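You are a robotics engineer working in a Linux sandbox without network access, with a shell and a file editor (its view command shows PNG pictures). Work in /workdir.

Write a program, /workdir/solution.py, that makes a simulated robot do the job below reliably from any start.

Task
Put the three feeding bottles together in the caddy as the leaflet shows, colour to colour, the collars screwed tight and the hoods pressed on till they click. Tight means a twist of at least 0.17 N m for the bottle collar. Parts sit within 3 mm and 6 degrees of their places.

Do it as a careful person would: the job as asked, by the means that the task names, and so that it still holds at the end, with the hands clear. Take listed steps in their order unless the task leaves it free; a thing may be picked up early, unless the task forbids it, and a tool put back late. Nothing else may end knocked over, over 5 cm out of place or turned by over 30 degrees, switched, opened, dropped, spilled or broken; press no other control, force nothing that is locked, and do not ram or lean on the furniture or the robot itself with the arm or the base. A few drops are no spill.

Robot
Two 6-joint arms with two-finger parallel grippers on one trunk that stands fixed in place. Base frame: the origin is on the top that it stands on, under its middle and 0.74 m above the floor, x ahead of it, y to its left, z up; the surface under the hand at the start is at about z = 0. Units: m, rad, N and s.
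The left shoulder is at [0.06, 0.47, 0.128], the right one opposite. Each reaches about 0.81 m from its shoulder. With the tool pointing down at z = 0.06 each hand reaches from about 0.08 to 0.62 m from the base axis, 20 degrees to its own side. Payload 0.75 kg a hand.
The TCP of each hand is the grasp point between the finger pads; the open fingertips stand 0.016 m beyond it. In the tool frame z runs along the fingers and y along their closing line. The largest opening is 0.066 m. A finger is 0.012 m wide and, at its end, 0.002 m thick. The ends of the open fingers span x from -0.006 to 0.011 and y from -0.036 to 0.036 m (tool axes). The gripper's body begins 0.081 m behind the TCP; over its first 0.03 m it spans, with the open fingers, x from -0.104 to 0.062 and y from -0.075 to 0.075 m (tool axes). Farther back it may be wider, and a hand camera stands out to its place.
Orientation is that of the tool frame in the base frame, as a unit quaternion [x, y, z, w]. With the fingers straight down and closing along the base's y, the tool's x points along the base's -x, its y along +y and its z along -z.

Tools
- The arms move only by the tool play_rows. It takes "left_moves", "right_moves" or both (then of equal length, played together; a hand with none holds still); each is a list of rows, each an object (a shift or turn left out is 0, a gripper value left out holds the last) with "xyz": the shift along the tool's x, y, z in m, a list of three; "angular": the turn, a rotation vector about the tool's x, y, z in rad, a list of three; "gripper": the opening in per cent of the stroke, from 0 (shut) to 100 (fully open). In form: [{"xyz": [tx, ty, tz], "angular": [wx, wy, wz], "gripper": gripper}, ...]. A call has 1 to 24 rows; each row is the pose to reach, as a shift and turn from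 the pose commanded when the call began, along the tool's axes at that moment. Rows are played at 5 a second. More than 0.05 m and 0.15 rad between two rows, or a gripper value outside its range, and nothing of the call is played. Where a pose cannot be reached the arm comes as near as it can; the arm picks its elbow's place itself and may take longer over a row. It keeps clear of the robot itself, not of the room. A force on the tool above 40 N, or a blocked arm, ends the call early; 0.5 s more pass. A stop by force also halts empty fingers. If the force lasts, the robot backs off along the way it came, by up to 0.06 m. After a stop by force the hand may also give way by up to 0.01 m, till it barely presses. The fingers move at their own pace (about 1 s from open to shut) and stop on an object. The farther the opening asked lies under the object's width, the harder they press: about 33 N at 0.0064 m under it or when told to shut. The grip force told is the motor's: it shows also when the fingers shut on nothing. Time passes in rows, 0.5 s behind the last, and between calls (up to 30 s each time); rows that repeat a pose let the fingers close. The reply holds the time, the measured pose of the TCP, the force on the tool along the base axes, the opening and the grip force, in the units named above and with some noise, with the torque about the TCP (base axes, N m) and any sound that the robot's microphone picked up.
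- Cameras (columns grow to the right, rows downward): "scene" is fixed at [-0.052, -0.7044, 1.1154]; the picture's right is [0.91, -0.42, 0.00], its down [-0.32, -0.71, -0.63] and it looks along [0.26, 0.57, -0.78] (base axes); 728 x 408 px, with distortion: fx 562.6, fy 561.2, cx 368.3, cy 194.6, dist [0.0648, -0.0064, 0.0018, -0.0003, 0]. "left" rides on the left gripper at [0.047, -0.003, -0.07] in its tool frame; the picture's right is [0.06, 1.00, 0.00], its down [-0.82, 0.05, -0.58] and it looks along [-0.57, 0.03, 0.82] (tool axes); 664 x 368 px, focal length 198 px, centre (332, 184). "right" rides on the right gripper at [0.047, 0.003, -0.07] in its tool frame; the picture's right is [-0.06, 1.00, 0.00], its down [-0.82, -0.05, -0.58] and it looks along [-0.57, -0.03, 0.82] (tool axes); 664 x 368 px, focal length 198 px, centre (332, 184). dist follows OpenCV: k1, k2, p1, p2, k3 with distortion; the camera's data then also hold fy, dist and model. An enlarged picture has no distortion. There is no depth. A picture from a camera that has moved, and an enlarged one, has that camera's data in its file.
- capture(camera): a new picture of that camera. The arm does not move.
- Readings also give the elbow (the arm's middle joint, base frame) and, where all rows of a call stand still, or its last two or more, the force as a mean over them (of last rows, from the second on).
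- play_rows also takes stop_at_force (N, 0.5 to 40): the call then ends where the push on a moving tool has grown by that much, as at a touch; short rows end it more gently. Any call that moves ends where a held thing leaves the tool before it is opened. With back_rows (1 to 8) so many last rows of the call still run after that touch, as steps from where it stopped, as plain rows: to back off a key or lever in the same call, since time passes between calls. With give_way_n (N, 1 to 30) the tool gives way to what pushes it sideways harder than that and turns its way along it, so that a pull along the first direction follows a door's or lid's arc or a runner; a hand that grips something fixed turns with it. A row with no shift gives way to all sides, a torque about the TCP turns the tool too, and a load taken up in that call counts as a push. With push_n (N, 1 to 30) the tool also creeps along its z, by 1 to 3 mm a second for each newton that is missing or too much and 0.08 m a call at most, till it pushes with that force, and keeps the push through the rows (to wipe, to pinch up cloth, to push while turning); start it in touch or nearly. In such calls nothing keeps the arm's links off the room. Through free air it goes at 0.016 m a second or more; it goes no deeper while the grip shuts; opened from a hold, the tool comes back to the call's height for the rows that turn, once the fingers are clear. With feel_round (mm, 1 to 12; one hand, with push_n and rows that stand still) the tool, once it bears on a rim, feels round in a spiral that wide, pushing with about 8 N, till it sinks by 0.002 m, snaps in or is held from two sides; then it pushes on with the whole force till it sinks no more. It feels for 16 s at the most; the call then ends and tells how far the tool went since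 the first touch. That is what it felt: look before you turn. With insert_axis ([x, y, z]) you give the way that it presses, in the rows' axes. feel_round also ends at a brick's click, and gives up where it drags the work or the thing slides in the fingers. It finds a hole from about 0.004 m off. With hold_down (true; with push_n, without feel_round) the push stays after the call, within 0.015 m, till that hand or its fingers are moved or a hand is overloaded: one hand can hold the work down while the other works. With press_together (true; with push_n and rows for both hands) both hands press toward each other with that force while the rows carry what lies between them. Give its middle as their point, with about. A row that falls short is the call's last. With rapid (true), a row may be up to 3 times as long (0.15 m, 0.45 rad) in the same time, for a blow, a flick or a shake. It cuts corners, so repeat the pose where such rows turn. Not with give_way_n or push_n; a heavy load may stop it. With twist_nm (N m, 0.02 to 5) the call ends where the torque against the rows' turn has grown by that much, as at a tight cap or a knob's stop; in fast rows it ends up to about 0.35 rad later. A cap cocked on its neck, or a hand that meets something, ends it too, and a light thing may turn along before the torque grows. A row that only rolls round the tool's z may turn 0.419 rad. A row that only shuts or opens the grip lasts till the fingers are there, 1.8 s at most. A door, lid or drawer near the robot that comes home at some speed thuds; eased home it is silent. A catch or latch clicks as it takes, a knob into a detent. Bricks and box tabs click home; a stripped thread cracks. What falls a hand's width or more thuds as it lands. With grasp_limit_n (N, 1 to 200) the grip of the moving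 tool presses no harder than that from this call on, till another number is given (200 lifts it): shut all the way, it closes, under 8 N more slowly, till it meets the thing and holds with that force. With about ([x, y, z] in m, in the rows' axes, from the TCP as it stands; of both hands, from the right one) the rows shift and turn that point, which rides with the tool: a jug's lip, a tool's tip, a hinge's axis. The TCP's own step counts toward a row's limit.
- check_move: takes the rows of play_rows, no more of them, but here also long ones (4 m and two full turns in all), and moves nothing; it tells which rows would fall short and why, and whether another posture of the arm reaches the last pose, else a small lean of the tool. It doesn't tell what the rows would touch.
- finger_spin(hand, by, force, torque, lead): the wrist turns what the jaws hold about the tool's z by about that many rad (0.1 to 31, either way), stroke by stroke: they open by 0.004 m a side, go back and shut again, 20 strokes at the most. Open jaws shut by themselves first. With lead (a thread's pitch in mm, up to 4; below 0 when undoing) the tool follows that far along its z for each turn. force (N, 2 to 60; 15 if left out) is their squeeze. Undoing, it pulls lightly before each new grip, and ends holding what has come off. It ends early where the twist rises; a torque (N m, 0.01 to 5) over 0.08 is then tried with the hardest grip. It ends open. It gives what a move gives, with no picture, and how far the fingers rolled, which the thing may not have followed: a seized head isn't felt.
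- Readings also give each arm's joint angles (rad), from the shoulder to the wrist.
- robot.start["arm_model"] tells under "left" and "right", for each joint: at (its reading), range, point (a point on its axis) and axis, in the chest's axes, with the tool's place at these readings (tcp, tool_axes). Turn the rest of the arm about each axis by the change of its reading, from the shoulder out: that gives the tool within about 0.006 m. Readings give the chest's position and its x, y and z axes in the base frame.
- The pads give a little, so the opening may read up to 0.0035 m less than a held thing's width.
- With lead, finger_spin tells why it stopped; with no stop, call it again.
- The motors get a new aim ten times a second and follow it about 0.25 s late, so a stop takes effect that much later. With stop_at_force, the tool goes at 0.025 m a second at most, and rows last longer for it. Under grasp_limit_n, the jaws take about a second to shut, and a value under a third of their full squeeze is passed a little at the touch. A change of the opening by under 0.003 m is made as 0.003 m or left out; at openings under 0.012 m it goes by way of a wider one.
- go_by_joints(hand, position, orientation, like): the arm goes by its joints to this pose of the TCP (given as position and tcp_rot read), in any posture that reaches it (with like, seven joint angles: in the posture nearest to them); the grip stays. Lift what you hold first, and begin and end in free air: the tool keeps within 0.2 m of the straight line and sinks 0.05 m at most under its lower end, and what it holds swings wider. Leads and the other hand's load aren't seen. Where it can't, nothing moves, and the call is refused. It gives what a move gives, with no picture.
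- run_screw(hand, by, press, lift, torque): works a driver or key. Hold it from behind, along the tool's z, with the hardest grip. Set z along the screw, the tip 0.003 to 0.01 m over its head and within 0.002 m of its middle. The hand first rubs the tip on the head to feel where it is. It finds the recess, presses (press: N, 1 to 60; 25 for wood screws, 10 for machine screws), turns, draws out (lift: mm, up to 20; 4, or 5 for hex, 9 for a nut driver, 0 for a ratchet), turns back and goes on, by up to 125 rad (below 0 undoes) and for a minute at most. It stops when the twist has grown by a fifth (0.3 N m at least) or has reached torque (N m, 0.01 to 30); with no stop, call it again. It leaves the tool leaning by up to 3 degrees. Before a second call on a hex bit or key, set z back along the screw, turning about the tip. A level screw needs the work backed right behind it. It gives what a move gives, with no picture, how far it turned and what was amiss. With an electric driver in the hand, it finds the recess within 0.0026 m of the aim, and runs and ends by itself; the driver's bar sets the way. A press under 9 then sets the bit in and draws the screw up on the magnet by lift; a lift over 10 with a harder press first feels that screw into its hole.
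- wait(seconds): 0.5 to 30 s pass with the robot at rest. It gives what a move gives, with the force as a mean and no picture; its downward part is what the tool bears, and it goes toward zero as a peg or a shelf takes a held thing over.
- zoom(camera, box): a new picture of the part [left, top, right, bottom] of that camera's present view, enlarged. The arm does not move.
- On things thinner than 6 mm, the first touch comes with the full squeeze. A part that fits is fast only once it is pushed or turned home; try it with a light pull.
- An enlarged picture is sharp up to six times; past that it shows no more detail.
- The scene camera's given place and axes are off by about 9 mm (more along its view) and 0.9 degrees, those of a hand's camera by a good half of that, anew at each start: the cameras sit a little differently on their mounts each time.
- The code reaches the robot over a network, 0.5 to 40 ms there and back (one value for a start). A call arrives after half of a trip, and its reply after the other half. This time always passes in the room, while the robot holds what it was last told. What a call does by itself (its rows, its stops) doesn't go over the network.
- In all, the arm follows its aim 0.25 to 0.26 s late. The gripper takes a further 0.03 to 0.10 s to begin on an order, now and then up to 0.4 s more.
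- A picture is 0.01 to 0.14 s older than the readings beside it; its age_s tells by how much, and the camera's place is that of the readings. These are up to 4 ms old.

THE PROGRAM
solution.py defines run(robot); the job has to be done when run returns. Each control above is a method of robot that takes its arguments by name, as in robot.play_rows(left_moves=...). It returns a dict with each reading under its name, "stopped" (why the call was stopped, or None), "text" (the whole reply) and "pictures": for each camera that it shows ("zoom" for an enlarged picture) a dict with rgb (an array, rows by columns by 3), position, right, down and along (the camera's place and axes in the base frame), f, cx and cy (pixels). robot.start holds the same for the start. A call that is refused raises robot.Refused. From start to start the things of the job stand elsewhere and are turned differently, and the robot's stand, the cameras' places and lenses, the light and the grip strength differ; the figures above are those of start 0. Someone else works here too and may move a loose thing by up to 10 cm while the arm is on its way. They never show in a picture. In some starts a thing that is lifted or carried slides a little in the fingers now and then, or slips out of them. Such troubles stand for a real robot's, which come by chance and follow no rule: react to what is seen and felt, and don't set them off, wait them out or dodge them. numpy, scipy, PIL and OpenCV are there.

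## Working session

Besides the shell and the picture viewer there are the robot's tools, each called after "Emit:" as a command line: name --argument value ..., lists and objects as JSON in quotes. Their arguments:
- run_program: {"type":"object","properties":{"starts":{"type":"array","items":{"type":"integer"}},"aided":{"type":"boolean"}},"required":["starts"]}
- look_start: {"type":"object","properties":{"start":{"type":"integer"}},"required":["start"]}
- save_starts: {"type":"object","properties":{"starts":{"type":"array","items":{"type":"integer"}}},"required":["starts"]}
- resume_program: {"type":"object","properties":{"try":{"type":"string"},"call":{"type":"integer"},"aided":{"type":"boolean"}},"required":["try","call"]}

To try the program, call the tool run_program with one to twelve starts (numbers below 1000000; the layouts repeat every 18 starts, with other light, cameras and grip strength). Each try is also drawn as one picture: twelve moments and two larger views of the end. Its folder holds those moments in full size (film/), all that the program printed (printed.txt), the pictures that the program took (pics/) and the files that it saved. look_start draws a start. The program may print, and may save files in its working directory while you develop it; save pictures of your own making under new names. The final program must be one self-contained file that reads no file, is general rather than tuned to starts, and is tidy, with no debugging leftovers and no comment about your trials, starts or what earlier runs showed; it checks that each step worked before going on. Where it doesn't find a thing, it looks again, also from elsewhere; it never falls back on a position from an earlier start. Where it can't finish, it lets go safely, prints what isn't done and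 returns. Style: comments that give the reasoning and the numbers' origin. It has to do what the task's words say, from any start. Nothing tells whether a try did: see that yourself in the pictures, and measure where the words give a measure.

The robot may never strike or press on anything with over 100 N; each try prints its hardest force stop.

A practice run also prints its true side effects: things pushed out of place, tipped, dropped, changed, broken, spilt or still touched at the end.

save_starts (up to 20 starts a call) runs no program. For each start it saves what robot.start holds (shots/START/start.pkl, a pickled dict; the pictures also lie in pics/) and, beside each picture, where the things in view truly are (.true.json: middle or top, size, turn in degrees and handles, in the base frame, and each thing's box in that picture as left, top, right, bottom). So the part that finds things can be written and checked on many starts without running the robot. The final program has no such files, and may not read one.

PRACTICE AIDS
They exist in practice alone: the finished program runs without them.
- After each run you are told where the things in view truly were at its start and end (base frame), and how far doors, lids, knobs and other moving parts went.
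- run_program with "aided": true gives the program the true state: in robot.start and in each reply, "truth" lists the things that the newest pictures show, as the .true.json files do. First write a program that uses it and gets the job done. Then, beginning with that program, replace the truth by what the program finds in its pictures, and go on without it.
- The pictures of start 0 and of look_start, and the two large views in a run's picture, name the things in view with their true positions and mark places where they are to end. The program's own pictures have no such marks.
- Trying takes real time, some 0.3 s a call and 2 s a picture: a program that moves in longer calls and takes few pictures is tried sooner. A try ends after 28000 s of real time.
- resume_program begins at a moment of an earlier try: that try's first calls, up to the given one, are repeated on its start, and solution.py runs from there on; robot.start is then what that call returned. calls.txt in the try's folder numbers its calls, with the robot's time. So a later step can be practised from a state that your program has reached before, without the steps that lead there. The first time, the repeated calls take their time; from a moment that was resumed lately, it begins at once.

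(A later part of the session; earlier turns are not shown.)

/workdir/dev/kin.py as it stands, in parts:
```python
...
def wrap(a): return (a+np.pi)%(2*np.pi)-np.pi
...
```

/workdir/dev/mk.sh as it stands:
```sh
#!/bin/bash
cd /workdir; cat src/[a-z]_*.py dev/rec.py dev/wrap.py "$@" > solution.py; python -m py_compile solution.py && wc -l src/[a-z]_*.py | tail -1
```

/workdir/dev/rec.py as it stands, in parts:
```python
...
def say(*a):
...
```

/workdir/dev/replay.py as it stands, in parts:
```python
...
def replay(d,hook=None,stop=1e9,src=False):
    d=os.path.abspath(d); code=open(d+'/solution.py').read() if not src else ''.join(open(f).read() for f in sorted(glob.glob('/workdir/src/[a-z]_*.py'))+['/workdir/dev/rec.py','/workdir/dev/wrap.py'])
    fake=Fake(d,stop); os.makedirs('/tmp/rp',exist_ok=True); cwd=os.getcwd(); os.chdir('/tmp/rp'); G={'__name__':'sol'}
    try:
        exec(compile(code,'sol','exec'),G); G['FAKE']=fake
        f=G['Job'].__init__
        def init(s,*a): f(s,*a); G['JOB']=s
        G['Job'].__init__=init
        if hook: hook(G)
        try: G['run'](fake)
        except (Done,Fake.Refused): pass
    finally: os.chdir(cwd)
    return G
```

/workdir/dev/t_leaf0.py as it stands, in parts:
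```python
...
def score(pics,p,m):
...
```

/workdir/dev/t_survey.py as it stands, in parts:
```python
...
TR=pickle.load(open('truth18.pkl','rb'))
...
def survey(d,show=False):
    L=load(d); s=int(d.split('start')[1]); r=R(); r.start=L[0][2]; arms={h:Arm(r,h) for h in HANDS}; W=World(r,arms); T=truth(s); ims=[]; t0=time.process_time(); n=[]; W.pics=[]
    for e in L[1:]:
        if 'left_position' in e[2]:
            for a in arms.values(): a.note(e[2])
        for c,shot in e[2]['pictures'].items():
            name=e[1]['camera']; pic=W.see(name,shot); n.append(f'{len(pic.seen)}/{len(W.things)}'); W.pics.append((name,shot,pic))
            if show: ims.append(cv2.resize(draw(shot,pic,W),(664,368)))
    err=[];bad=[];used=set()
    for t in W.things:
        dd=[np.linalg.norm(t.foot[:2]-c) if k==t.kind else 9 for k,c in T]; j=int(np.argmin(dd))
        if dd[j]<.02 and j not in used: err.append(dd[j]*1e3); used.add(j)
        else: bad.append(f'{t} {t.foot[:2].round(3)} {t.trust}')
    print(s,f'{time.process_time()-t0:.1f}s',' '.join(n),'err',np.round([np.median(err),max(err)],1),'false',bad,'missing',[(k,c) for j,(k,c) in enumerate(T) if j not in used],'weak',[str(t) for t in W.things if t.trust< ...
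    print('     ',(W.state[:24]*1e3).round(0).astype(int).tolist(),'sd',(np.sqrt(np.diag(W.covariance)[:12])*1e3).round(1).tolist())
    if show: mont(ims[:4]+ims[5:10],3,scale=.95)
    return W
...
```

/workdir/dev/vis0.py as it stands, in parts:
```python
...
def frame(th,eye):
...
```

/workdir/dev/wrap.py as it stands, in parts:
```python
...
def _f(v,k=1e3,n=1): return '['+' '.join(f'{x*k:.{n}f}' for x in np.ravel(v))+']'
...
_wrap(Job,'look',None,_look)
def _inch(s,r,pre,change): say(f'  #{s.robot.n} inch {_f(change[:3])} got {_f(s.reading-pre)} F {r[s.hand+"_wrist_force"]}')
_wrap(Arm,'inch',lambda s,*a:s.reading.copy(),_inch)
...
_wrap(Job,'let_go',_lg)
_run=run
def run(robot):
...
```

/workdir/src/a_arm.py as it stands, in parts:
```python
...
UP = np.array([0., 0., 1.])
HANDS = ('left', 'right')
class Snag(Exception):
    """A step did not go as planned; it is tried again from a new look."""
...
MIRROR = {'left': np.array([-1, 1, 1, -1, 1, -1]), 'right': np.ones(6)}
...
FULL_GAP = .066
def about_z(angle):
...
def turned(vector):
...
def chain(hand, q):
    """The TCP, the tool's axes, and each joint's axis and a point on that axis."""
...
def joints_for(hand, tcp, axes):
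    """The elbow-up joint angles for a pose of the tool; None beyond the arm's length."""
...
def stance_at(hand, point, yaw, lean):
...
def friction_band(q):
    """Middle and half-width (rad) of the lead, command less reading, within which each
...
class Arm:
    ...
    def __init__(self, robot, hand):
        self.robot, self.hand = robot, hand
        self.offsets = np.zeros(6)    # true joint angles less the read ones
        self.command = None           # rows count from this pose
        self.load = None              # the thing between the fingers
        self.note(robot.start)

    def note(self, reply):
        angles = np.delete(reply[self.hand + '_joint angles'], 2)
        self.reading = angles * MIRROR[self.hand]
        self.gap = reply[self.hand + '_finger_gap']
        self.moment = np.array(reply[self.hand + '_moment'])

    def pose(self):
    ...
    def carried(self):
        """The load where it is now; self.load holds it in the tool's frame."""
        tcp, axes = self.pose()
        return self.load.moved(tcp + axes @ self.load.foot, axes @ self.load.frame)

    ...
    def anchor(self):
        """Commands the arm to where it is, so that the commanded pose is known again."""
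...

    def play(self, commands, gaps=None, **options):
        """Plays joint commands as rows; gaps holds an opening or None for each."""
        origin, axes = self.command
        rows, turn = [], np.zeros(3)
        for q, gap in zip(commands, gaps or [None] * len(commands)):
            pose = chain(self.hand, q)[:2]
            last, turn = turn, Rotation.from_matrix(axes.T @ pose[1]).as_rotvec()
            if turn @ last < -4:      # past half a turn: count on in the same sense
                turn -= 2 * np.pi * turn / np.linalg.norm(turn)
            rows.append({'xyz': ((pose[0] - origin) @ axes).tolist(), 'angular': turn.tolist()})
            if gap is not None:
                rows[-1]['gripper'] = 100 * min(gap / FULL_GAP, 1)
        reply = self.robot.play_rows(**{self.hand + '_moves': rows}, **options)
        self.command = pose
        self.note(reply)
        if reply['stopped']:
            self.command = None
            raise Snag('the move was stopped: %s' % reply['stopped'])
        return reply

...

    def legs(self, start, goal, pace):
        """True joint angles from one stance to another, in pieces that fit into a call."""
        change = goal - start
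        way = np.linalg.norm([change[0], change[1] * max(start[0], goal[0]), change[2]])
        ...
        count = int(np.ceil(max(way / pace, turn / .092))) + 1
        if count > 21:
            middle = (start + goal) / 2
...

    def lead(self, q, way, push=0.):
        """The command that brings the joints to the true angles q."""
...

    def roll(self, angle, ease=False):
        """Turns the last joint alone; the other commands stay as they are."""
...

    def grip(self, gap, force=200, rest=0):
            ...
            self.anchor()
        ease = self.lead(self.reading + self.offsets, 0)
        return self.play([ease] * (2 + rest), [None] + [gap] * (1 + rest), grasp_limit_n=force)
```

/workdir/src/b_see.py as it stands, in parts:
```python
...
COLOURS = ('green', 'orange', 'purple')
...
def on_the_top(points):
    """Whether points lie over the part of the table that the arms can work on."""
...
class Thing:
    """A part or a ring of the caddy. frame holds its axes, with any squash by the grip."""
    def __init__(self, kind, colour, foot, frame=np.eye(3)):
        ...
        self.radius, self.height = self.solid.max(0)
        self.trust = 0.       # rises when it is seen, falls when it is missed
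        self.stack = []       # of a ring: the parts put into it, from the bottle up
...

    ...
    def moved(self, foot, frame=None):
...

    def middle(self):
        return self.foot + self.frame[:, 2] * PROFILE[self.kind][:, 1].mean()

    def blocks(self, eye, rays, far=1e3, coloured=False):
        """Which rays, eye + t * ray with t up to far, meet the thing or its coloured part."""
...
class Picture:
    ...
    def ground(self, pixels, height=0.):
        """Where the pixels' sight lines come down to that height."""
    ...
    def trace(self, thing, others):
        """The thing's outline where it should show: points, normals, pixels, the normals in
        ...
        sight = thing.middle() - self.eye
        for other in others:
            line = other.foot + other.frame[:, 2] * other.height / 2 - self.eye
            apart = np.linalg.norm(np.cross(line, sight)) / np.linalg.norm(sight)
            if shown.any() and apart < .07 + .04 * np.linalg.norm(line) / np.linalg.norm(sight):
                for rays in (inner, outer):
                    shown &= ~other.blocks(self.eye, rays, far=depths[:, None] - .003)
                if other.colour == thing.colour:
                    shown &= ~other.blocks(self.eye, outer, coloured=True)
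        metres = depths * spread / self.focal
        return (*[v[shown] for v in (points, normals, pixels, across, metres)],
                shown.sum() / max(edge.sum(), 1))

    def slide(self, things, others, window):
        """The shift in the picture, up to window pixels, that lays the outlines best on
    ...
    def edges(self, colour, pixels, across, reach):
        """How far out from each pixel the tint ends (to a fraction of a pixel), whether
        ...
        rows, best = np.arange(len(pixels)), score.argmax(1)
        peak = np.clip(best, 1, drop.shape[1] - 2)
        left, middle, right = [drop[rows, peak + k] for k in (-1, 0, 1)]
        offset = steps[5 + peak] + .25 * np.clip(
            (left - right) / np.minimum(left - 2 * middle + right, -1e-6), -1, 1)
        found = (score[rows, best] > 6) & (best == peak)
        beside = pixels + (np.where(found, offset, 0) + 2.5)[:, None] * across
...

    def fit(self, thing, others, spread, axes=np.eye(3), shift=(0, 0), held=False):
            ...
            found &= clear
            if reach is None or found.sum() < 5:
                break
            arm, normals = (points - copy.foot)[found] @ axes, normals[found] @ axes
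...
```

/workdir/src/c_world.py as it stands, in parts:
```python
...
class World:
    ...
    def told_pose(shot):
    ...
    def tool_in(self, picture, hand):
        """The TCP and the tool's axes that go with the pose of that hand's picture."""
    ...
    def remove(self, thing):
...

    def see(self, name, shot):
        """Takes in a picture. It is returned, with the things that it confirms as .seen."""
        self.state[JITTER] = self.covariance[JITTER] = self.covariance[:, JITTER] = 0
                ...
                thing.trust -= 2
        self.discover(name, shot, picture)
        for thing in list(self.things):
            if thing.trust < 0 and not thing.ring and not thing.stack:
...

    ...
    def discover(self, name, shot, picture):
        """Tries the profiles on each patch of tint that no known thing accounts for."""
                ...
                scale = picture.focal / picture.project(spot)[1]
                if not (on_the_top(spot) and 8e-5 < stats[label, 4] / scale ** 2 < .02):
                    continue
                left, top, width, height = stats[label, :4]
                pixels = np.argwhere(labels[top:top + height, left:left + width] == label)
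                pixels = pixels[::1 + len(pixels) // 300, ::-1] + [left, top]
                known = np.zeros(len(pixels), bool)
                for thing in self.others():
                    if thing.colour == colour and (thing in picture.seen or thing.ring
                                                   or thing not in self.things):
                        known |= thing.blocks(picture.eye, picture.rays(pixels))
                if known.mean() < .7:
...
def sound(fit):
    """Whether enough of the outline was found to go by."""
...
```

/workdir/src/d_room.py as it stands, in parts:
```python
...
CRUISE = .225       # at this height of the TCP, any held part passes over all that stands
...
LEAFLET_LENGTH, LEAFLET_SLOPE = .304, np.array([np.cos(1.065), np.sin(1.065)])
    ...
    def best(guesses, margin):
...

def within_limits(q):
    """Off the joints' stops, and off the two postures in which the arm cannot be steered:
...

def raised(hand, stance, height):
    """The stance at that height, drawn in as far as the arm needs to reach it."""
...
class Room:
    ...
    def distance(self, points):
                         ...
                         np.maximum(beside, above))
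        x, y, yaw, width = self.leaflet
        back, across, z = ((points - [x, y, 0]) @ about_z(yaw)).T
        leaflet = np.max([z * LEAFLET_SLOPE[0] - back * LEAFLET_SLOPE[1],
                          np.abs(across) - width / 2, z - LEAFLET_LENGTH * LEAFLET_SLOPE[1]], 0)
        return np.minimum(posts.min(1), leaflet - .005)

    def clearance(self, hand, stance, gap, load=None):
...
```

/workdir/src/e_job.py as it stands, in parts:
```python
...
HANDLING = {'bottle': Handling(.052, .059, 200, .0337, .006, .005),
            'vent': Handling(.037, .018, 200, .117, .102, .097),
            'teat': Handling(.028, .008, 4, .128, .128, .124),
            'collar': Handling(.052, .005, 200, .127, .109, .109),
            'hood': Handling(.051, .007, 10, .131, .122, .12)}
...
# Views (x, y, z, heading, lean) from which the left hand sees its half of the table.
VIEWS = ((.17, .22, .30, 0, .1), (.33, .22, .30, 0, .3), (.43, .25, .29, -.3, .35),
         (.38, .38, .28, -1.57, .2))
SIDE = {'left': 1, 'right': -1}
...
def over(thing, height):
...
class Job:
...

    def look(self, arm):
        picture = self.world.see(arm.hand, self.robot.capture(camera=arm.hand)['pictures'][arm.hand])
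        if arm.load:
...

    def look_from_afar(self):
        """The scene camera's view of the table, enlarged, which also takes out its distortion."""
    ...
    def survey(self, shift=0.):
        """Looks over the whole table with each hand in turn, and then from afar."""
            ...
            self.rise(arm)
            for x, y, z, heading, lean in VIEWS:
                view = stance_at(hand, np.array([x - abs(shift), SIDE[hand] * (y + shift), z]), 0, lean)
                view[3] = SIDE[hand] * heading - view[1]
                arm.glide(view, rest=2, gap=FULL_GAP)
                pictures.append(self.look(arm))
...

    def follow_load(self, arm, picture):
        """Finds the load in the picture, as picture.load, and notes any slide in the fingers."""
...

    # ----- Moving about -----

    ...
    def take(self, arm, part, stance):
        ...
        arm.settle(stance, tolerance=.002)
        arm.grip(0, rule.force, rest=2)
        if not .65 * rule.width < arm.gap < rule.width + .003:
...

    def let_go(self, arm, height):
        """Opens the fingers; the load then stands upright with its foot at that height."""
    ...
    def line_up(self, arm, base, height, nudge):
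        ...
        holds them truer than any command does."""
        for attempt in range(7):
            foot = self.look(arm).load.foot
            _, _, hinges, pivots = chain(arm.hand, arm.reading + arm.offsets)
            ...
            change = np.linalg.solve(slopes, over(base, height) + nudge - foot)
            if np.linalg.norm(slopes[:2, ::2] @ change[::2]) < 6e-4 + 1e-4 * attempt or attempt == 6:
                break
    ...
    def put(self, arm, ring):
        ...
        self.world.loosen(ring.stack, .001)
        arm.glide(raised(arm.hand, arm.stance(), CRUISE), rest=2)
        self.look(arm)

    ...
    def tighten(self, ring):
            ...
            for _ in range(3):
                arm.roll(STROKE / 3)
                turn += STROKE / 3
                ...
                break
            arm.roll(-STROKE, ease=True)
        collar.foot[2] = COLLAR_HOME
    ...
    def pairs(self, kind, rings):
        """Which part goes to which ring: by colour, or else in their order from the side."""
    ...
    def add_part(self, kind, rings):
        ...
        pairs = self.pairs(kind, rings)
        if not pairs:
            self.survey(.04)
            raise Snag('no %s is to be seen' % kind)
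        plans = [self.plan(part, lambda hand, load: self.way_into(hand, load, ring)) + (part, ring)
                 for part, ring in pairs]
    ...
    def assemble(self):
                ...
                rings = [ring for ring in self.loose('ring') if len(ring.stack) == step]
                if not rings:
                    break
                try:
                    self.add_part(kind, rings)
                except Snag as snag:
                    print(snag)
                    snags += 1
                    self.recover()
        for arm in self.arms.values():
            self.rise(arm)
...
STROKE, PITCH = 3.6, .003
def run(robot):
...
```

```bash
cd /workdir && python - <<'E'
p='/workdir/src/a_arm.py'; s=open(p).read()
a=s.index("    def play(self"); b=s.index("    def legs(self")
s=s[:a]+'''    def send(self, rows, pose, **options):
        """Plays rows that end at that commanded pose."""
        reply = self.robot.play_rows(**{self.hand + '_moves': rows}, **options)
        self.command = None if reply['stopped'] else pose
        self.note(reply)
        if reply['stopped']:
            raise Snag('the move was stopped: %s' % reply['stopped'])
        return reply

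    def play(self, commands, gap=None, **options):
        """Plays joint commands as rows, with more rows between where a step is too long."""
        last, poses = joints_for(self.hand, *self.command), []
        for q in commands:
            (start, before), (goal, after) = chain(self.hand, last)[:2], chain(self.hand, q)[:2]
            turn = Rotation.from_matrix(before.T @ after).magnitude()
            count = 1 + int(max(np.linalg.norm(goal - start) / .049, turn / .147))
            poses += [chain(self.hand, step)[:2] for step in np.linspace(last, q, count + 1)[1:]]
            last = q
        while poses:
            (origin, axes), rows = self.command, []
            for tcp, tool in poses[:24]:
                turn = Rotation.from_matrix(axes.T @ tool).as_rotvec()
                rows.append({'xyz': ((tcp - origin) @ axes).tolist(), 'angular': turn.tolist()})
                if gap is not None:
                    rows[-1]['gripper'] = 100 * min(gap / FULL_GAP, 1)
                if turn @ turn > 2.9 ** 2:      # a turn past 180 degrees would be ambiguous
                    break
            reply = self.send(rows, (tcp, tool), **options)
            poses = poses[len(rows):]
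        return reply

    def glide(self, *goals, pace=.03, rest=0, ease=False, gap=None):
        """Goes through the stances, easing in and out of each, at about pace metres a row.
        rest adds standing rows, and ease one more that takes the lead off the joints."""
        if self.command is None:
            self.anchor()
        stance, legs = self.stance(), []
        for goal in goals:
            legs += self.legs(stance, goal, pace)
            stance = goal
        commands, last = [], self.reading + self.offsets
        for leg in legs:
            if len(commands) + len(leg) + rest + ease > 23 and commands:
                self.play(commands, gap)
                commands = []
            for q in leg:
                # Each joint is led by its friction in the way that it has to go.
                way = np.where(np.abs(q - last) > 8e-4 / len(leg), np.sign(q - last), 0)
                commands.append(self.lead(q, way))
                last = q
        return self.play(commands + commands[-1:] * rest + [self.lead(last, 0)] * ease, gap)

'''+s[b:]
s=s.replace("if count > 21:","if count > 20:")
a=s.index("    def roll(self")
s=s[:a]+'''    def roll(self, angle, step=.4, rest=0):
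        """Turns the last joint alone; the other commands stay as they are."""
        angles = np.linspace(0, angle, int(np.ceil(abs(angle) / step)) + 1)[1:]
        rows = [{'angular': [0, 0, a]} for a in angles.tolist() + [angle] * rest]
        return self.send(rows, (self.command[0], self.command[1] @ about_z(angle)))

    def grip(self, gap, force=200):
        """Opens or shuts the fingers, with the joints at ease so that they can give."""
        if self.command is None:
            self.anchor()
        ease = self.lead(self.reading + self.offsets, 0)
        return self.play([ease] * 3, gap, grasp_limit_n=force)
'''
s=s.replace('''        self.load = None              # the thing between the fingers
''','''        self.load = None              # the thing between the fingers, in the tool's frame
        self.sighting = None          # how the hand's camera last saw it
''')
s=s.replace('''        """The load where it is now; self.load holds it in the tool's frame."""
        tcp, axes = self.pose()
        return self.load.moved(tcp + axes @ self.load.foot, axes @ self.load.frame)''','''        return self.load.out_of(*self.pose())''')
open(p,'w').write(s)

p='/workdir/src/b_see.py'; s=open(p).read()
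s=s.replace('''    def middle(self):''','''    def within(self, origin, axes):
        """The thing as told in another frame; out_of leads back."""
        return self.moved((self.foot - origin) @ axes, axes.T @ self.frame)

    def out_of(self, origin, axes):
        return self.moved(origin + axes @ self.foot, axes @ self.frame)

    def middle(self):''')
s=s.replace('''        peak = np.clip(best, 1, drop.shape[1] - 2)
''','''        near = np.clip(best[:, None] + np.arange(-2, 3), 1, drop.shape[1] - 2)
        peak = near[rows, drop[rows[:, None], near].argmax(1)]
''').replace("found = (score[rows, best] > 6) & (best == peak)","found = (score[rows, best] > 6) & (middle >= np.maximum(left, right))")
s=s.replace('''            if reach is None or found.sum() < 5:
''','''            if reach is None or found.sum() < max(5, .35 * clear.sum()):
''')
s=s.replace('''        for other in others:
            line = other.foot + other.frame[:, 2] * other.height / 2 - self.eye
            apart = np.linalg.norm(np.cross(line, sight)) / np.linalg.norm(sight)
            if shown.any() and apart < .07 + .04 * np.linalg.norm(line) / np.linalg.norm(sight):
                for rays in (inner, outer):
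                    shown &= ~other.blocks(self.eye, rays, far=depths[:, None] - .003)
                if other.colour == thing.colour:
                    shown &= ~other.blocks(self.eye, outer, coloured=True)
''','''        for other in others:
            line = other.foot + other.frame[:, 2] * other.height / 2 - self.eye
            along = line @ sight / (sight @ sight)
            if line @ line - along * line @ sight > (other.size + .035 * abs(along)) ** 2:
                continue
            for rays in (inner, outer):
                shown &= ~other.blocks(self.eye, rays, far=depths[:, None] - .003)
            if other.colour == thing.colour:
                shown &= ~other.blocks(self.eye, outer, coloured=True)
''')
s=s.replace('''        self.trust = 0.  ''','''        self.size = np.hypot(self.radius, self.height / 2)
        self.trust = 0.  ''')
open(p,'w').write(s)

p='/workdir/src/c_world.py'; s=open(p).read()
s=s.replace('''    def see(self, name, shot):
        """Takes in a picture. It is returned, with the things that it confirms as .seen."""''','''    def see(self, name, shot, search=True):
        """Takes in a picture, and with search looks for new things in it too. The picture is
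        returned, with the things that it confirms as .seen."""''')
s=s.replace('''        self.discover(name, shot, picture)
''','''        if search:
            self.discover(name, shot, picture)
''')
s=s.replace('''                if not (on_the_top(spot) and 8e-5 < stats[label, 4] / scale ** 2 < .02):
                    continue
''','''                if not (on_the_top(spot) and 8e-5 < stats[label, 4] / scale ** 2 < .02):
                    continue
                if self.leaflet is not None and leaflet_distance(self.leaflet, picture.ground(
                        middles[label], .075)) < -.01:
                    continue
''')
s=s.replace('''                    if thing.colour == colour and (thing in picture.seen or thing.ring
                                                   or thing not in self.things):
''','''                    if thing not in self.things or thing.colour == colour and (
                            thing in picture.seen or thing.ring):
''')
open(p,'w').write(s)

p='/workdir/src/d_room.py'; s=open(p).read()
s=s.replace('''        x, y, yaw, width = self.leaflet
        back, across, z = ((points - [x, y, 0]) @ about_z(yaw)).T
        leaflet = np.max([z * LEAFLET_SLOPE[0] - back * LEAFLET_SLOPE[1],
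                          np.abs(across) - width / 2, z - LEAFLET_LENGTH * LEAFLET_SLOPE[1]], 0)
        return np.minimum(posts.min(1), leaflet - .005)
''','''        return np.minimum(posts.min(1), leaflet_distance(self.leaflet, points) - .005)
''')
s=s.replace('''def within_limits(q):''','''def leaflet_distance(leaflet, points):
    """How far points are from the card and from the space behind it."""
    x, y, yaw, width = leaflet
    back, across, z = ((points - [x, y, 0]) @ about_z(yaw)).T
    return np.max([z * LEAFLET_SLOPE[0] - back * LEAFLET_SLOPE[1], np.abs(across) - width / 2,
                   z - LEAFLET_LENGTH * LEAFLET_SLOPE[1]], 0)


def within_limits(q):''')
open(p,'w').write(s)

p='/workdir/src/e_job.py'; s=open(p).read()
a=s.index("    def look(self"); b=s.index("    def look_from_afar")
s=s[:a]+'''    def look(self, arm, search=True):
        shot = self.robot.capture(camera=arm.hand)['pictures'][arm.hand]
        picture = self.world.see(arm.hand, shot, search)
        if arm.load:
            self.follow_load(arm, picture)
        return picture

'''+s[b:]
s=s.replace('''            for x, y, z, heading, lean in VIEWS:
''','''            # Turning on the spot shows where the camera sits beside the tool's axis.
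            arm.glide(stance_at(hand, np.array([.27, SIDE[hand] * (.2 + shift), .28]), 0, 0), gap=FULL_GAP)
            for angle in (-1.9, 3.8, -1.9):
                arm.roll(angle, rest=2)
                pictures.append(self.look(arm))
            for x, y, z, heading, lean in VIEWS:
''').replace("arm.glide(view, rest=2, gap=FULL_GAP)","arm.glide(view, rest=2)")
s=s.replace('''VIEWS = ((.17, .22, .30, 0, .1), (.33, .22, .30, 0, .3), (.43, .25, .29, -.3, .35),
         (.38, .38, .28, -1.57, .2))''','''VIEWS = ((.17, .22, .30, 0, .1), (.33, .22, .30, 0, .3), (.43, .27, .29, -.3, .35))''')
a=s.index("    def follow_load"); b=s.index("    # ----- Moving about")
s=s[:a]+'''    def measure_load(self, arm, picture, guess, spread):
        """Fits the load, and notes its pose and its edges as the camera sees them."""
        closing = arm.pose()[1][:, 1]
        level = np.c_[np.cross(closing, UP), closing, UP]
        fit = picture.fit(guess, [], spread, level, picture.slide([guess], [], 20), held=True)
        if not sound(fit):
            raise Snag('the %s does not show in the fingers' % guess)
        _, _, pixels, across, _, _ = picture.trace(fit, [])
        offset, found, _ = picture.edges(fit.colour, pixels, across, 2)
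        edge = pixels + offset[:, None] * across
        arm.sighting = fit.within(picture.eye, picture.axes), edge[found], across[found]

    def follow_load(self, arm, picture):
        """Sets picture.load. The load is measured anew only if its edges have moved."""
        if arm.sighting is None:
            # Just gripped, it still stands upright on the table.
            guess = arm.carried()
            self.measure_load(arm, picture, guess.moved(over(guess, 0)),
                              [.003, .003, .001] + [1e-4] * 3 + [.05])
        else:
            load, edge, across = arm.sighting
            offset, found, _ = picture.edges(load.colour, edge, across, 3)
            if found.mean() < .5 or np.percentile(np.abs(offset[found]), 75) > 1.4:
                self.measure_load(arm, picture, load.out_of(picture.eye, picture.axes),
                                  [.005, .001, .005, .005, .02, 1e-4, .05 if load.kind == 'teat' else .005])
        picture.load = arm.sighting[0].out_of(picture.eye, picture.axes)
        arm.load = picture.load.within(*self.world.tool_in(picture, arm.hand))

'''+s[b:]
a=s.index("        arm.grip(0, rule.force, rest=2)"); b=s.index("    def let_go")
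s=s[:a]+'''        arm.grip(0, rule.force)
        if not .65 * rule.width < arm.gap < rule.width + .003:
            raise Snag('the fingers did not get the %s' % part)
        tcp, axes = arm.pose()
        foot = (part.foot - tcp) @ axes * [1, 0, 1]
        squash = np.diag([1, min((arm.gap + .002) / rule.width, 1), 1])
        self.world.remove(part)
        arm.load, arm.sighting = part.moved(foot, squash @ axes.T), None
        self.look(arm, False)

'''+s[b:]
s=s.replace('''        for attempt in range(7):
            foot = self.look(arm).load.foot''','''        for attempt in range(5):
            foot = self.look(arm, False).load.foot''').replace("< 6e-4 + 1e-4 * attempt or attempt == 6:","< .0012 + 2e-4 * attempt or attempt == 4:")
s=s.replace('''        arm.glide(raised(arm.hand, arm.stance(), CRUISE), rest=2)
        self.look(arm)''','''        arm.glide(raised(arm.hand, arm.stance(), CRUISE), rest=2)
        self.look(arm, False)''')
s=s.replace("arm.roll(STROKE / 3)","arm.roll(STROKE / 3, .3)").replace("arm.roll(-STROKE, ease=True)","arm.roll(-STROKE)")
s=s.replace('''        if not pairs:
            self.survey(.04)
            raise Snag('no %s is to be seen' % kind)
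''','')
s=s.replace('''                if not rings:
                    break
                try:
''','''                if not rings:
                    break
                if not self.pairs(kind, rings):
                    self.survey(.04)
                    if not self.pairs(kind, rings):
                        print('no %s is to be seen' % kind)
                        break
                try:
''')
open(p,'w').write(s)
p='/workdir/src/a_arm.py'; s=open(p).read()
s=s.replace('''        ease = self.lead(self.reading + self.offsets, 0)
        return self.play([ease] * 3, gap, grasp_limit_n=force)''','''        ease = self.lead(self.reading + self.offsets, 0)
        return self.play([ease] * 4, gap, grasp_limit_n=force)''')
open(p,'w').write(s)
p='/workdir/dev/wrap.py'; s=open(p).read()
s=s.replace("_run=run","def _ml(s,r,pre,arm,pic,guess,sp): f=arm.sighting[0].out_of(pic.eye,pic.axes); say(f'  #{s.robot.n} MEASURE moved {_f(f.foot-guess.foot)} n={len(arm.sighting[1])} scale {np.linalg.svd(f.frame)[1].round(2)}')\n_wrap(Job,'measure_load',None,_ml)\n_run=run")
s=s.replace("def _inch(s,r,pre,change): say(f'  #{s.robot.n} inch {_f(change[:3])} got {_f(s.reading-pre)} F {r[s.hand+\"_wrist_force\"]}')","def _inch(s,r,pre,change): say(f'  #{s.robot.n} inch {_f(change[:3])} got {_f(s.reading-pre,n=0)}'+(f' z={s.carried().foot[2]*1e3:.1f}' if s.load else ''))")
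open(p,'w').write(s)
E
python dev/t_survey.py runs/015_start{0,3,4,5} | grep -v "^  "
cat > dev/dry.py <<'E'
# Dry run: an ideal kinematic robot with flat-shaded pictures, to catch slips in the logic.
import sys,os,pickle,time,glob,numpy as np,cv2
np.set_printoptions(suppress=True,linewidth=220,precision=4)
code=''.join(open(f).read() for f in sorted(glob.glob('/workdir/src/[a-z]_*.py'))+['/workdir/dev/rec.py','/workdir/dev/wrap.py'])
seed=int(sys.argv[1]); TR=pickle.load(open('/workdir/truth18.pkl','rb'))[seed%18]; START=pickle.load(open(f'/workdir/shots/{seed%18}/start.pkl','rb'))
os.makedirs(f'/tmp/dry{seed}',exist_ok=True); os.chdir(f'/tmp/dry{seed}'); open('sol.py','w').write(code); exec(compile(code,'sol.py','exec'))
RGB={'green':(50,150,70),'orange':(210,100,30),'purple':(120,50,160),'blue':(90,170,230)}
class Dry:
    class Refused(Exception): pass
    def __init__(s):
        s.start=START; s.t=0; s.things=[]; n={}; s.q={}; s.cmd={}; s.gap={h:.066 for h in HANDS}; s.held={h:None for h in HANDS}; s.mount={}; s.turn={}; s.calls=0; s.heard=None; s.mz=0; s.events=[]
        for t in TR:
            k=t['name'].split()[-1]; c=np.r_[t['centre'][:2],0]
            if k=='caddy': a=np.radians(t['yaw']); s.things+=[Thing('ring',COLOURS[i+1],c+i*.095*np.array([np.cos(a),np.sin(a),0])) for i in(-1,0,1)]
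            else: n[k]=n.get(k,-1)+1; s.things.append(Thing(k,'blue' if k=='vent' else 'orange' if k=='teat' else COLOURS[n[k]],c))
        for h in HANDS:
            s.q[h]=np.delete(START[h+'_joint angles'],2)*MIRROR[h]; s.cmd[h]=tcp,ax=chain(h,s.q[h])[:2]; e,v=World.told_pose(START['pictures'][h]); s.mount[h]=(e-tcp)@ax,ax.T@v
    def reply(s,stopped=None):
        r=dict(stopped=stopped,clock=round(s.t,1),pictures={},heard=s.heard); s.heard=None
        for h in HANDS: r.update({h+'_joint angles':np.insert(s.q[h]*MIRROR[h],2,0).tolist(),h+'_finger_gap':s.gap[h],h+'_moment':[0,0,s.mz],h+'_wrist_force':[0,0,0],h+'_position':chain(h,s.q[h])[0].tolist()})
        return r
    def floor(s,t):
        near=[o for o in s.things if o is not t and np.linalg.norm((o.foot-t.foot)[:2])<.01 and o.foot[2]<t.foot[2]+.02]
        if not near: return None
        return HANDLING[t.kind].seat if t.kind!='collar' else max(.109-s.turn.get(t,0)*.003/6.28,.105)
    def lowest(s,t):
        p=t.solid; return min((t.foot[2]+p[:,1]*t.frame[2,2]-p[:,0]*np.hypot(*t.frame[2,:2])))
    def move(s,h,tcp,ax):
        qc=joints_for(h,tcp,ax); q0=s.q[h].copy(); m,w=friction_band(q0); m,w=friction_band(np.clip(q0,qc-m-w,qc-m+w)); q=np.clip(q0,qc-m-w,qc-m+w)
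        if s.held[h]:
            t,l=s.held[h]; p,a=chain(h,q)[:2]; c=l.out_of(p,a); t.foot,t.frame=c.foot,c.frame; z=s.floor(t); pen=(z-t.foot[2]) if z else -s.lowest(t)
            if pen>0:
                q=joints_for(h,p+UP*pen,a); t.foot=t.foot+UP*pen
                if t.kind=='hood' and pen>.01 and z: s.heard='snap'
                if t.kind=='collar' and z: s.turn[t]=s.turn.get(t,0)+q[5]-q0[5]; s.mz=.35 if s.turn[t]>9 else .08
        s.q[h]=q
    def play_rows(s,left_moves=None,right_moves=None,**k):
        h='left' if left_moves else 'right'; rows=left_moves or right_moves; o,a=s.cmd[h]; last=(np.zeros(3),np.eye(3)); assert len(rows)<=24; s.calls+=1
        for r in rows:
            x,R=np.array(r.get('xyz',[0,0,0.])),turned(r.get('angular',[0,0,0])); w=Rotation.from_matrix(last[1].T@R).as_rotvec()
            if np.linalg.norm(x-last[0])>.05 or np.linalg.norm(w)>(.419 if np.linalg.norm(w[:2])<1e-9 and np.linalg.norm(x-last[0])<1e-9 else .15): raise s.Refused('row steps farther than a row can')
            last=x,R; s.cmd[h]=o+a@x,a@R; s.move(h,*s.cmd[h]); s.t+=.2
            if 'gripper' in r: s.fingers(h,r['gripper']*.00066)
            for e in s.events:
                if e(s,h): s.t+=.5; return s.reply('what it held left the tool')
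        s.t+=.5; return s.reply()
    def fingers(s,h,g):
        tcp,ax=chain(h,s.q[h])[:2]
        if s.held[h]:
            if g>s.gap[h]+.002:
                t=s.held[h][0]; s.held[h]=None; s.gap[h]=g; z=s.floor(t); u=t.frame[:,2]
                if u[2]>.9: t.frame=np.eye(3); t.foot[2]=z or 0
                else: t.foot[2]-=s.lowest(t)
            return
        s.gap[h]=g
        c=[t for t in s.things if t.kind!='ring' and t.blocks(tcp+ax[:,2]*.008-ax[:,1]*.03,ax[:,1][None],far=.06)[0] and g<HANDLING[t.kind].width]
        if c:
            t=max(c,key=lambda t:t.foot[2]); l=t.within(tcp,ax); l.foot[1]-=l.middle()[1]; s.held[h]=t,l; s.gap[h]=HANDLING[t.kind].width-.002
    def wait(s,seconds): s.t+=seconds; return s.reply()
    def go_by_joints(s,hand,position,orientation,like=None):
        s.cmd[hand]=np.array(position),Rotation.from_quat(orientation).as_matrix(); s.move(hand,*s.cmd[hand]); return s.reply()
    def draw(s,eye,view,f,W,H):
        im=np.full((H,W,3),128,np.float32); rays=np.dstack([(np.arange(W)[None]+.5-W/2)/f+np.zeros((H,1)),(np.arange(H)[:,None]+.5-H/2)/f+np.zeros((1,W)),np.ones((H,W))])@view.T
        n=np.array([-LEAFLET_SLOPE[1],0,LEAFLET_SLOPE[0]]); o=np.array([.64,.12,0]); t=((o-eye)@n)/(rays@n); P=eye+rays*t[...,None]; im[(t>0)&(abs(P[...,1]-.12)<.18)&(P[...,2]>0)&(P[...,2]<.266)]=200
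        for t in sorted(s.things,key=lambda t:(-round(np.linalg.norm((t.foot-eye)[:2]),2),t.foot[2])):
            c=(t.foot+t.frame[:,2]*t.height/2-eye)@view
            if c[2]<.02: continue
            d=rays@(view@c)/np.linalg.norm(rays,axis=2)/np.linalg.norm(c); m=d>np.sqrt(max(1-(t.size/np.linalg.norm(c))**2,0)); r=rays[m]
            if not len(r): continue
            hit=t.blocks(eye,r,coloured=True); col=np.tile(np.float32(RGB[t.colour]),(len(r),1))
            if t.kind=='bottle':
                inv=np.linalg.inv(t.frame); e=inv@(eye-t.foot); st=r@inv.T; a=(st[:,:2]**2).sum(1); b=st[:,:2]@e[:2]; tt=(-b-np.sqrt(np.maximum(b*b-a*(e[:2]@e[:2]-.0261**2),0)))/a; z=e[2]+tt*st[:,2]; hit&=(z>.0687)&(z<.0826)
            if t.kind=='collar':
                inv=np.linalg.inv(t.frame); e=inv@(eye-t.foot); st=r@inv.T; z=.0258 if e[2]>.013 else 0; p=e+st*((z-e[2])/st[:,2:]); hole=np.hypot(p[:,0],p[:,1])<(.0145 if z else .02); col[hole]*=.5
            v=im[m]; v[hit]=col[hit]; im[m]=v
        im=cv2.GaussianBlur(im,(0,0),.6).astype(np.uint8); s.npic=getattr(s,'npic',0)+1; cv2.imwrite(f'p{s.npic:03d}.png',im[...,::-1])
        return dict(rgb=im,position=eye,right=view[:,0],down=view[:,1],along=view[:,2],f=f,cx=W/2,cy=H/2)
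    def capture(s,camera):
        tcp,ax=chain(camera,s.q[camera])[:2]; p,t=s.mount[camera]; return dict(pictures={camera:s.draw(tcp+ax@p,ax@t,198,664,368)})
    def zoom(s,camera,box):
        p=START['pictures'][camera]; e,v=World.told_pose(p); d=v@np.array([((box[0]+box[2])/2-p['cx'])/p['f'],((box[1]+box[3])/2-p['cy'])/p['f'],1]); d/=np.linalg.norm(d); r=np.cross(v[:,1],d); r/=np.linalg.norm(r)
        return dict(pictures={'zoom':s.draw(e,np.c_[r,np.cross(d,r),d],p['f']*min(728/(box[2]-box[0]),408/(box[3]-box[1])),728,408)})
D=Dry()
if len(sys.argv)>2: exec(open('/workdir/dev/dry_events.py').read())
run(D)
print('t',round(D.t),'calls',D.calls,'pics',D.npic,'cpu',round(time.process_time()))
for r in D.things[:3]: print(r,[f'{t}{((t.foot-r.foot)*1e3).round(0)}' for t in D.things[3:] if np.linalg.norm((t.foot-r.foot)[:2])<.02])
E
timeout 550 python dev/dry.py 0; grep -v "^  " /tmp/dry0/log.txt | cut -c1-150 | tail -40
```

```text
0 9.5s 12/12 11/16 8/16 13/16 4/15 5/15 10/16 12/16 10/16 15/17 4/17 4/17 18/18 err [4.7 6.6] false [] missing [] weak ['orange bottle']
3 9.6s 13/13 12/17 7/17 15/18 4/18 3/18 12/18 6/18 7/18 16/18 2/18 2/18 18/18 err [6.1 8.1] false [] missing [] weak []
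4 9.9s 10/10 12/16 7/16 13/17 3/17 3/17 13/17 7/17 6/17 15/17 3/17 3/17 18/18 err [2.9 4.4] false [] missing [] weak ['green hood']
5 7.6s 13/13 8/15 6/16 15/17 3/17 4/17 12/18 9/18 8/18 17/18 2/18 2/18 13/18 err [1.4 2.1] false [] missing [] weak ['orange collar', 'purple ring']
t 662 calls 343 pics 124 cpu 94
green ring ['green bottle[-1.  1.  5.]', 'vent[-1.  1. 97.]', 'teat[ -1.   1. 124.]', 'green collar[ -6.   4. 105.]', 'green hood[-12.   9. 120.]']
orange ring ['orange bottle[-1.  1.  5.]', 'vent[-1.  1. 97.]', 'teat[ -1.   1. 124.]', 'orange collar[ -5.   5. 105.]', 'orange hood[-11.  11. 120.]']
purple ring ['purple bottle[-1.  1.  5.]', 'vent[-1.  1. 97.]', 'teat[ -1.   1. 124.]', 'purple collar[ -5.   6. 105.]', 'purple hood[ -9.  -2. 120.]']
#81 t=101.3 PUT left purple ring[0.353 0.029 0.000]
#93 t=115.5 TAKE left vent[0.475 0.330 0.000] [0.44 -0.33 0.03 0.00 0.25]
#100 t=123.9 PUT left purple ring[0.353 0.029 0.000]
#110 t=137.2 TAKE left vent[0.533 0.414 0.000] [0.48 -0.12 0.03 0.00 0.25]
#117 t=146.4 PUT left orange ring[0.355 0.124 -0.000]
#127 t=159.5 TAKE left vent[0.303 0.569 0.000] [0.26 0.39 0.03 0.00 0.25]
#134 t=169.5 PUT left green ring[0.357 0.219 -0.000]
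#144 t=183.4 TAKE left teat[0.259 0.317 -0.000] [0.25 -0.66 0.02 0.00 0.25]
#151 t=190.4 PUT left green ring[0.357 0.219 -0.000]
#160 t=200.8 TAKE right teat[0.441 -0.225 0.000] [0.45 0.57 0.03 0.00 0.37]
#168 t=213.3 PUT right purple ring[0.353 0.029 0.000]
#177 t=224.7 TAKE left teat[0.450 0.142 -0.000] [0.51 -0.70 0.03 -1.20 0.37]
#187 t=243.2 PUT left orange ring[0.355 0.124 -0.000]
#196 t=255.0 TAKE left green collar[0.230 0.004 0.000] [0.50 -1.22 0.02 0.00 0.25]
#203 t=262.4 PUT left green ring[0.357 0.219 -0.000]
#213 t=275.5 TIGHTEN green ring[0.357 0.219 -0.000]
#251 t=329.9 TAKE right purple collar[0.511 -0.242 0.000] [0.51 0.47 0.02 0.00 0.25]
#259 t=342.6 PUT right purple ring[0.353 0.029 0.000]
#269 t=355.9 TIGHTEN purple ring[0.353 0.029 0.000]
#309 t=417.1 TAKE right orange collar[0.535 -0.150 0.000] [0.57 0.59 0.02 0.00 0.25]
#318 t=432.9 SET_DOWN right [0.14 0.04 0.00]
#326 t=446.9 TAKE left orange collar[0.140 0.040 0.000] [0.44 -1.39 0.02 0.00 0.25]
#336 t=465.6 PUT left orange ring[0.355 0.124 -0.000]
#346 t=478.3 TIGHTEN orange ring[0.355 0.124 -0.000]
#384 t=532.7 TAKE right purple hood[0.356 -0.328 0.000] [0.33 0.45 0.02 0.00 0.37]
#392 t=545.2 PUT right purple ring[0.353 0.029 0.000]
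#399 t=555.5 PRESS right
#401 play_rows t=558.3 stopped=None heard=snap
#402 play_rows t=559.8 stopped=None heard=snap
#405 t=562.8 TAKE left green hood[0.529 0.072 0.000] [0.62 -0.70 0.02 0.00 0.25]
#415 t=579.9 PUT left green ring[0.357 0.219 -0.000]
#422 t=589.2 PRESS left
#424 play_rows t=592.0 stopped=None heard=snap
#428 t=596.5 TAKE right orange hood[0.341 -0.204 0.000] [0.39 0.76 0.02 0.00 0.25]
#436 t=608.8 SET_DOWN right [0.14 0.04 0.00]
#444 t=621.8 TAKE left orange hood[0.140 0.040 0.000] [0.44 -1.39 0.02 0.00 0.25]
#454 t=640.5 PUT left orange ring[0.355 0.124 -0.000]
#461 t=649.6 PRESS left
#463 play_rows t=652.4 stopped=None heard=snap
END 469 calls 662.1 s; real 92 cpu 94
```

```bash
cd /workdir && dev/mk.sh
```

```text
 1352 total
```

Emit:
run_program --starts '[1,4,7,16]' --aided true

```text
start 1: the program ran to its end; ended at 926 s after 565 calls; force stops 0; side effects: none; picture: runs/018_start1/film.png
truly, at the start (base frame, m): bottle caddy middle [0.321, 0.029, 0.017], turned -98.0 degrees; vented feeding bottle middle [0.557, 0.274, 0.056], turned 179.0 degrees; bottle vent middle [0.454, 0.395, 0.016], turned 130.0 degrees; bottle teat middle [0.45, 0.043, 0.019], turned 149.0 degrees; vented feeding bottle middle [0.201, 0.272, 0.056], turned -23.0 degrees; bottle vent middle [0.128, 0.343, 0.016], turned 91.0 degrees; bottle teat middle [0.225, -0.216, 0.019], turned -6.0 degrees; vented feeding bottle middle [0.146, 0.061, 0.056], turned 89.0 degrees; bottle vent middle [0.401, 0.221, 0.016], turned -44.0 degrees; bottle teat middle [0.213, -0.141, 0.019], turned 18.0 degrees; bottle collar middle [0.129, -0.246, 0.013], turned 33.0 degrees; bottle hood middle [0.366, -0.172, 0.025], turned 62.0 degrees; bottle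 collar middle [0.471, -0.091, 0.013], turned -153.0 degrees; bottle hood middle [0.48, -0.373, 0.025], turned -2.0 degrees; bottle collar middle [0.454, -0.262, 0.013], turned 93.0 degrees; bottle hood middle [0.311, -0.328, 0.025], turned 121.0 degrees
truly, at the end (base frame, m): bottle caddy middle [0.321, 0.029, 0.017], turned -98.0 degrees; vented feeding bottle middle [0.334, 0.124, 0.061], turned 148.0 degrees; bottle vent middle [0.334, 0.124, 0.113], turned 89.0 degrees; bottle teat middle [0.45, 0.043, 0.019], turned 149.0 degrees; vented feeding bottle middle [0.321, 0.029, 0.061], turned -174.0 degrees; bottle teat middle [0.308, -0.065, 0.143], turned -140.0 degrees; vented feeding bottle middle [0.309, -0.066, 0.061], turned 10.0 degrees; bottle collar middle [0.129, -0.246, 0.013], turned 33.0 degrees; bottle hood middle [0.366, -0.172, 0.025], turned 62.0 degrees; bottle collar middle [0.321, 0.029, 0.118], turned -111.0 degrees; bottle hood middle [0.321, 0.029, 0.145], turned 49.0 degrees; bottle collar middle [0.309, -0.066, 0.118], turned 167.0 degrees; bottle hood middle [0.311, -0.328, 0.025], turned 121.0 degrees
the fingers did not get the teat
the fingers did not get the teat
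the fingers did not get the teat
the fingers did not get the teat
the fingers did not get the teat
the purple hood is not where it stood
the purple hood is not where it stood
the purple hood is not where it stood
the purple hood is not where it stood
the purple hood is not where it stood

start 4: the program ran to its end; ended at 297 s after 197 calls; force stops 0; side effects: none; picture: runs/018_start4/film.png
truly, at the start (base frame, m): bottle caddy middle [0.301, 0.153, 0.017], turned -92.0 degrees; vented feeding bottle middle [0.428, 0.073, 0.056], turned 63.0 degrees; bottle vent middle [0.328, 0.377, 0.016], turned 156.0 degrees; bottle teat middle [0.413, -0.009, 0.019], turned 139.0 degrees; vented feeding bottle middle [0.139, 0.337, 0.056], turned -2.0 degrees; bottle vent middle [0.494, 0.451, 0.016], turned 7.0 degrees; bottle teat middle [0.186, -0.032, 0.019], turned 173.0 degrees; vented feeding bottle middle [0.299, 0.542, 0.056], turned -41.0 degrees; bottle vent middle [0.435, 0.298, 0.016], turned 143.0 degrees; bottle teat middle [0.184, 0.129, 0.019], turned 55.0 degrees; bottle collar middle [0.338, -0.12, 0.013], turned -158.0 degrees; bottle hood middle [0.099, 0.05, 0.025], turned -35.0 degrees; bottle collar middle [0.558, -0.112, 0.013], turned -169.0 degrees; bottle hood middle [0.484, -0.285, 0.025], turned 106.0 degrees; bottle collar middle [0.389, -0.241, 0.013], turned 91.0 degrees; bottle hood middle [0.207, -0.267, 0.025], turned 154.0 degrees
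truly, at the end (base frame, m): bottle caddy middle [0.299, 0.155, 0.017], turned -92.0 degrees; vented feeding bottle middle [0.303, 0.25, 0.061], turned 68.0 degrees; bottle vent middle [0.299, 0.155, 0.113], turned 121.0 degrees; bottle teat middle [0.413, -0.009, 0.019], turned 139.0 degrees; vented feeding bottle middle [0.299, 0.155, 0.061], turned 4.0 degrees; bottle vent middle [0.302, 0.25, 0.113], turned -33.0 degrees; bottle teat middle [0.186, -0.032, 0.019], turned 173.0 degrees; vented feeding bottle middle [0.296, 0.061, 0.061], turned -118.0 degrees; bottle vent middle [0.295, 0.06, 0.113], turned 109.0 degrees; bottle teat middle [0.184, 0.128, 0.019], turned 55.0 degrees; bottle collar middle [0.338, -0.12, 0.013], turned -158.0 degrees; bottle hood middle [0.099, 0.05, 0.025], turned -35.0 degrees; bottle collar middle [0.558, -0.112, 0.013], turned -169.0 degrees; bottle hood middle [0.484, -0.285, 0.025], turned 106.0 degrees; bottle collar middle [0.389, -0.241, 0.013], turned 91.0 degrees; bottle hood middle [0.207, -0.267, 0.025], turned 154.0 degrees
the fingers did not get the teat
the fingers did not get the teat
the fingers did not get the teat
the fingers did not get the teat
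the fingers did not get the teat

start 7: the program ran to its end; ended at 372 s after 233 calls; force stops 0; side effects: none; picture: runs/018_start7/film.png
truly, at the start (base frame, m): bottle caddy middle [0.32, 0.105, 0.017], turned -94.0 degrees; vented feeding bottle middle [0.158, 0.039, 0.056], turned 134.0 degrees; bottle vent middle [0.421, 0.493, 0.016], turned -105.0 degrees; bottle teat middle [0.426, -0.107, 0.019], turned 113.0 degrees; vented feeding bottle middle [0.231, 0.347, 0.056], turned -71.0 degrees; bottle vent middle [0.349, 0.318, 0.016], turned -17.0 degrees; bottle teat middle [0.518, 0.174, 0.019], turned -31.0 degrees; vented feeding bottle middle [0.329, 0.548, 0.056], turned -18.0 degrees; bottle vent middle [0.466, 0.27, 0.016], turned 108.0 degrees; bottle teat middle [0.451, 0.134, 0.019], turned 124.0 degrees; bottle collar middle [0.313, -0.141, 0.013], turned -73.0 degrees; bottle hood middle [0.427, 0.054, 0.025], turned 15.0 degrees; bottle collar middle [0.226, -0.282, 0.013], turned 89.0 degrees; bottle hood middle [0.54, -0.193, 0.025], turned 11.0 degrees; bottle collar middle [0.555, -0.289, 0.013], turned -112.0 degrees; bottle hood middle [0.427, -0.264, 0.025], turned -82.0 degrees
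truly, at the end (base frame, m): bottle caddy middle [0.319, 0.106, 0.017], turned -94.0 degrees; vented feeding bottle middle [0.325, 0.201, 0.061], turned 166.0 degrees; bottle vent middle [0.319, 0.106, 0.113], turned -165.0 degrees; bottle teat middle [0.426, -0.107, 0.019], turned 113.0 degrees; vented feeding bottle middle [0.319, 0.106, 0.061], turned -89.0 degrees; bottle vent middle [0.325, 0.202, 0.113], turned -36.0 degrees; bottle teat middle [0.518, 0.174, 0.019], turned -31.0 degrees; vented feeding bottle middle [0.313, 0.011, 0.061], turned -106.0 degrees; bottle vent middle [0.313, 0.011, 0.113], turned 75.0 degrees; bottle teat middle [0.451, 0.134, 0.019], turned 124.0 degrees; bottle collar middle [0.313, -0.141, 0.013], turned -73.0 degrees; bottle hood middle [0.427, 0.054, 0.025], turned 15.0 degrees; bottle hood middle [0.54, -0.193, 0.025], turned 11.0 degrees; bottle collar middle [0.555, -0.289, 0.013], turned -112.0 degrees; bottle hood middle [0.427, -0.264, 0.025], turned -82.0 degrees
the fingers did not get the vent
the vent is not where it stood
the fingers did not get the teat
the fingers did not get the teat
the fingers did not get the teat
the fingers did not get the teat
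the fingers did not get the teat

start 16: the program ran to its end; ended at 599 s after 370 calls; force stops 0; side effects: none; picture: runs/018_start16/film.png
truly, at the start (base frame, m): bottle caddy middle [0.243, 0.094, 0.017], turned 142.0 degrees; vented feeding bottle middle [0.28, 0.394, 0.056], turned 147.0 degrees; bottle vent middle [0.481, 0.226, 0.016], turned -23.0 degrees; bottle teat middle [0.539, 0.107, 0.019], turned -103.0 degrees; vented feeding bottle middle [0.248, 0.305, 0.056], turned 2.0 degrees; bottle vent middle [0.571, 0.352, 0.016], turned 89.0 degrees; bottle teat middle [0.465, 0.103, 0.019], turned -29.0 degrees; vented feeding bottle middle [0.37, 0.287, 0.056], turned -122.0 degrees; bottle vent middle [0.473, 0.396, 0.016], turned -123.0 degrees; bottle teat middle [0.308, -0.162, 0.019], turned -170.0 degrees; bottle collar middle [0.435, -0.346, 0.013], turned 77.0 degrees; bottle hood middle [0.228, -0.251, 0.025], turned -153.0 degrees; bottle collar middle [0.441, 0.0, 0.013], turned -102.0 degrees; bottle hood middle [0.557, 0.012, 0.025], turned 178.0 degrees; bottle collar middle [0.598, -0.179, 0.013], turned 51.0 degrees; bottle hood middle [0.542, -0.423, 0.025], turned -4.0 degrees
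truly, at the end (base frame, m): bottle caddy middle [0.243, 0.095, 0.017], turned 142.0 degrees; vented feeding bottle middle [0.319, 0.037, 0.061], turned -40.0 degrees; bottle vent middle [0.319, 0.037, 0.113], turned 165.0 degrees; bottle teat middle [0.539, 0.107, 0.019], turned -103.0 degrees; vented feeding bottle middle [0.244, 0.095, 0.061], turned -20.0 degrees; bottle vent middle [0.244, 0.095, 0.113], turned 39.0 degrees; bottle teat middle [0.465, 0.103, 0.019], turned -29.0 degrees; vented feeding bottle middle [0.168, 0.154, 0.061], turned -163.0 degrees; bottle vent middle [0.168, 0.154, 0.113], turned 177.0 degrees; bottle teat middle [0.319, 0.037, 0.143], turned 52.0 degrees; bottle collar middle [0.319, 0.037, 0.118], turned 157.0 degrees; bottle hood middle [0.343, -0.35, 0.025], turned 178.0 degrees; bottle collar middle [0.441, 0.0, 0.013], turned -102.0 degrees; bottle hood middle [0.557, 0.012, 0.025], turned 178.0 degrees; bottle collar middle [0.598, -0.179, 0.013], turned 51.0 degrees; bottle hood middle [0.542, -0.423, 0.025], turned -4.0 degrees
the fingers did not get the teat
the fingers did not get the teat
the fingers did not get the teat
the fingers did not get the teat
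the fingers did not get the teat
the green hood does not show in the fingers
the green hood does not show in the fingers
the green hood does not show in the fingers
the green hood does not show in the fingers
the green hood does not show in the fingers
```

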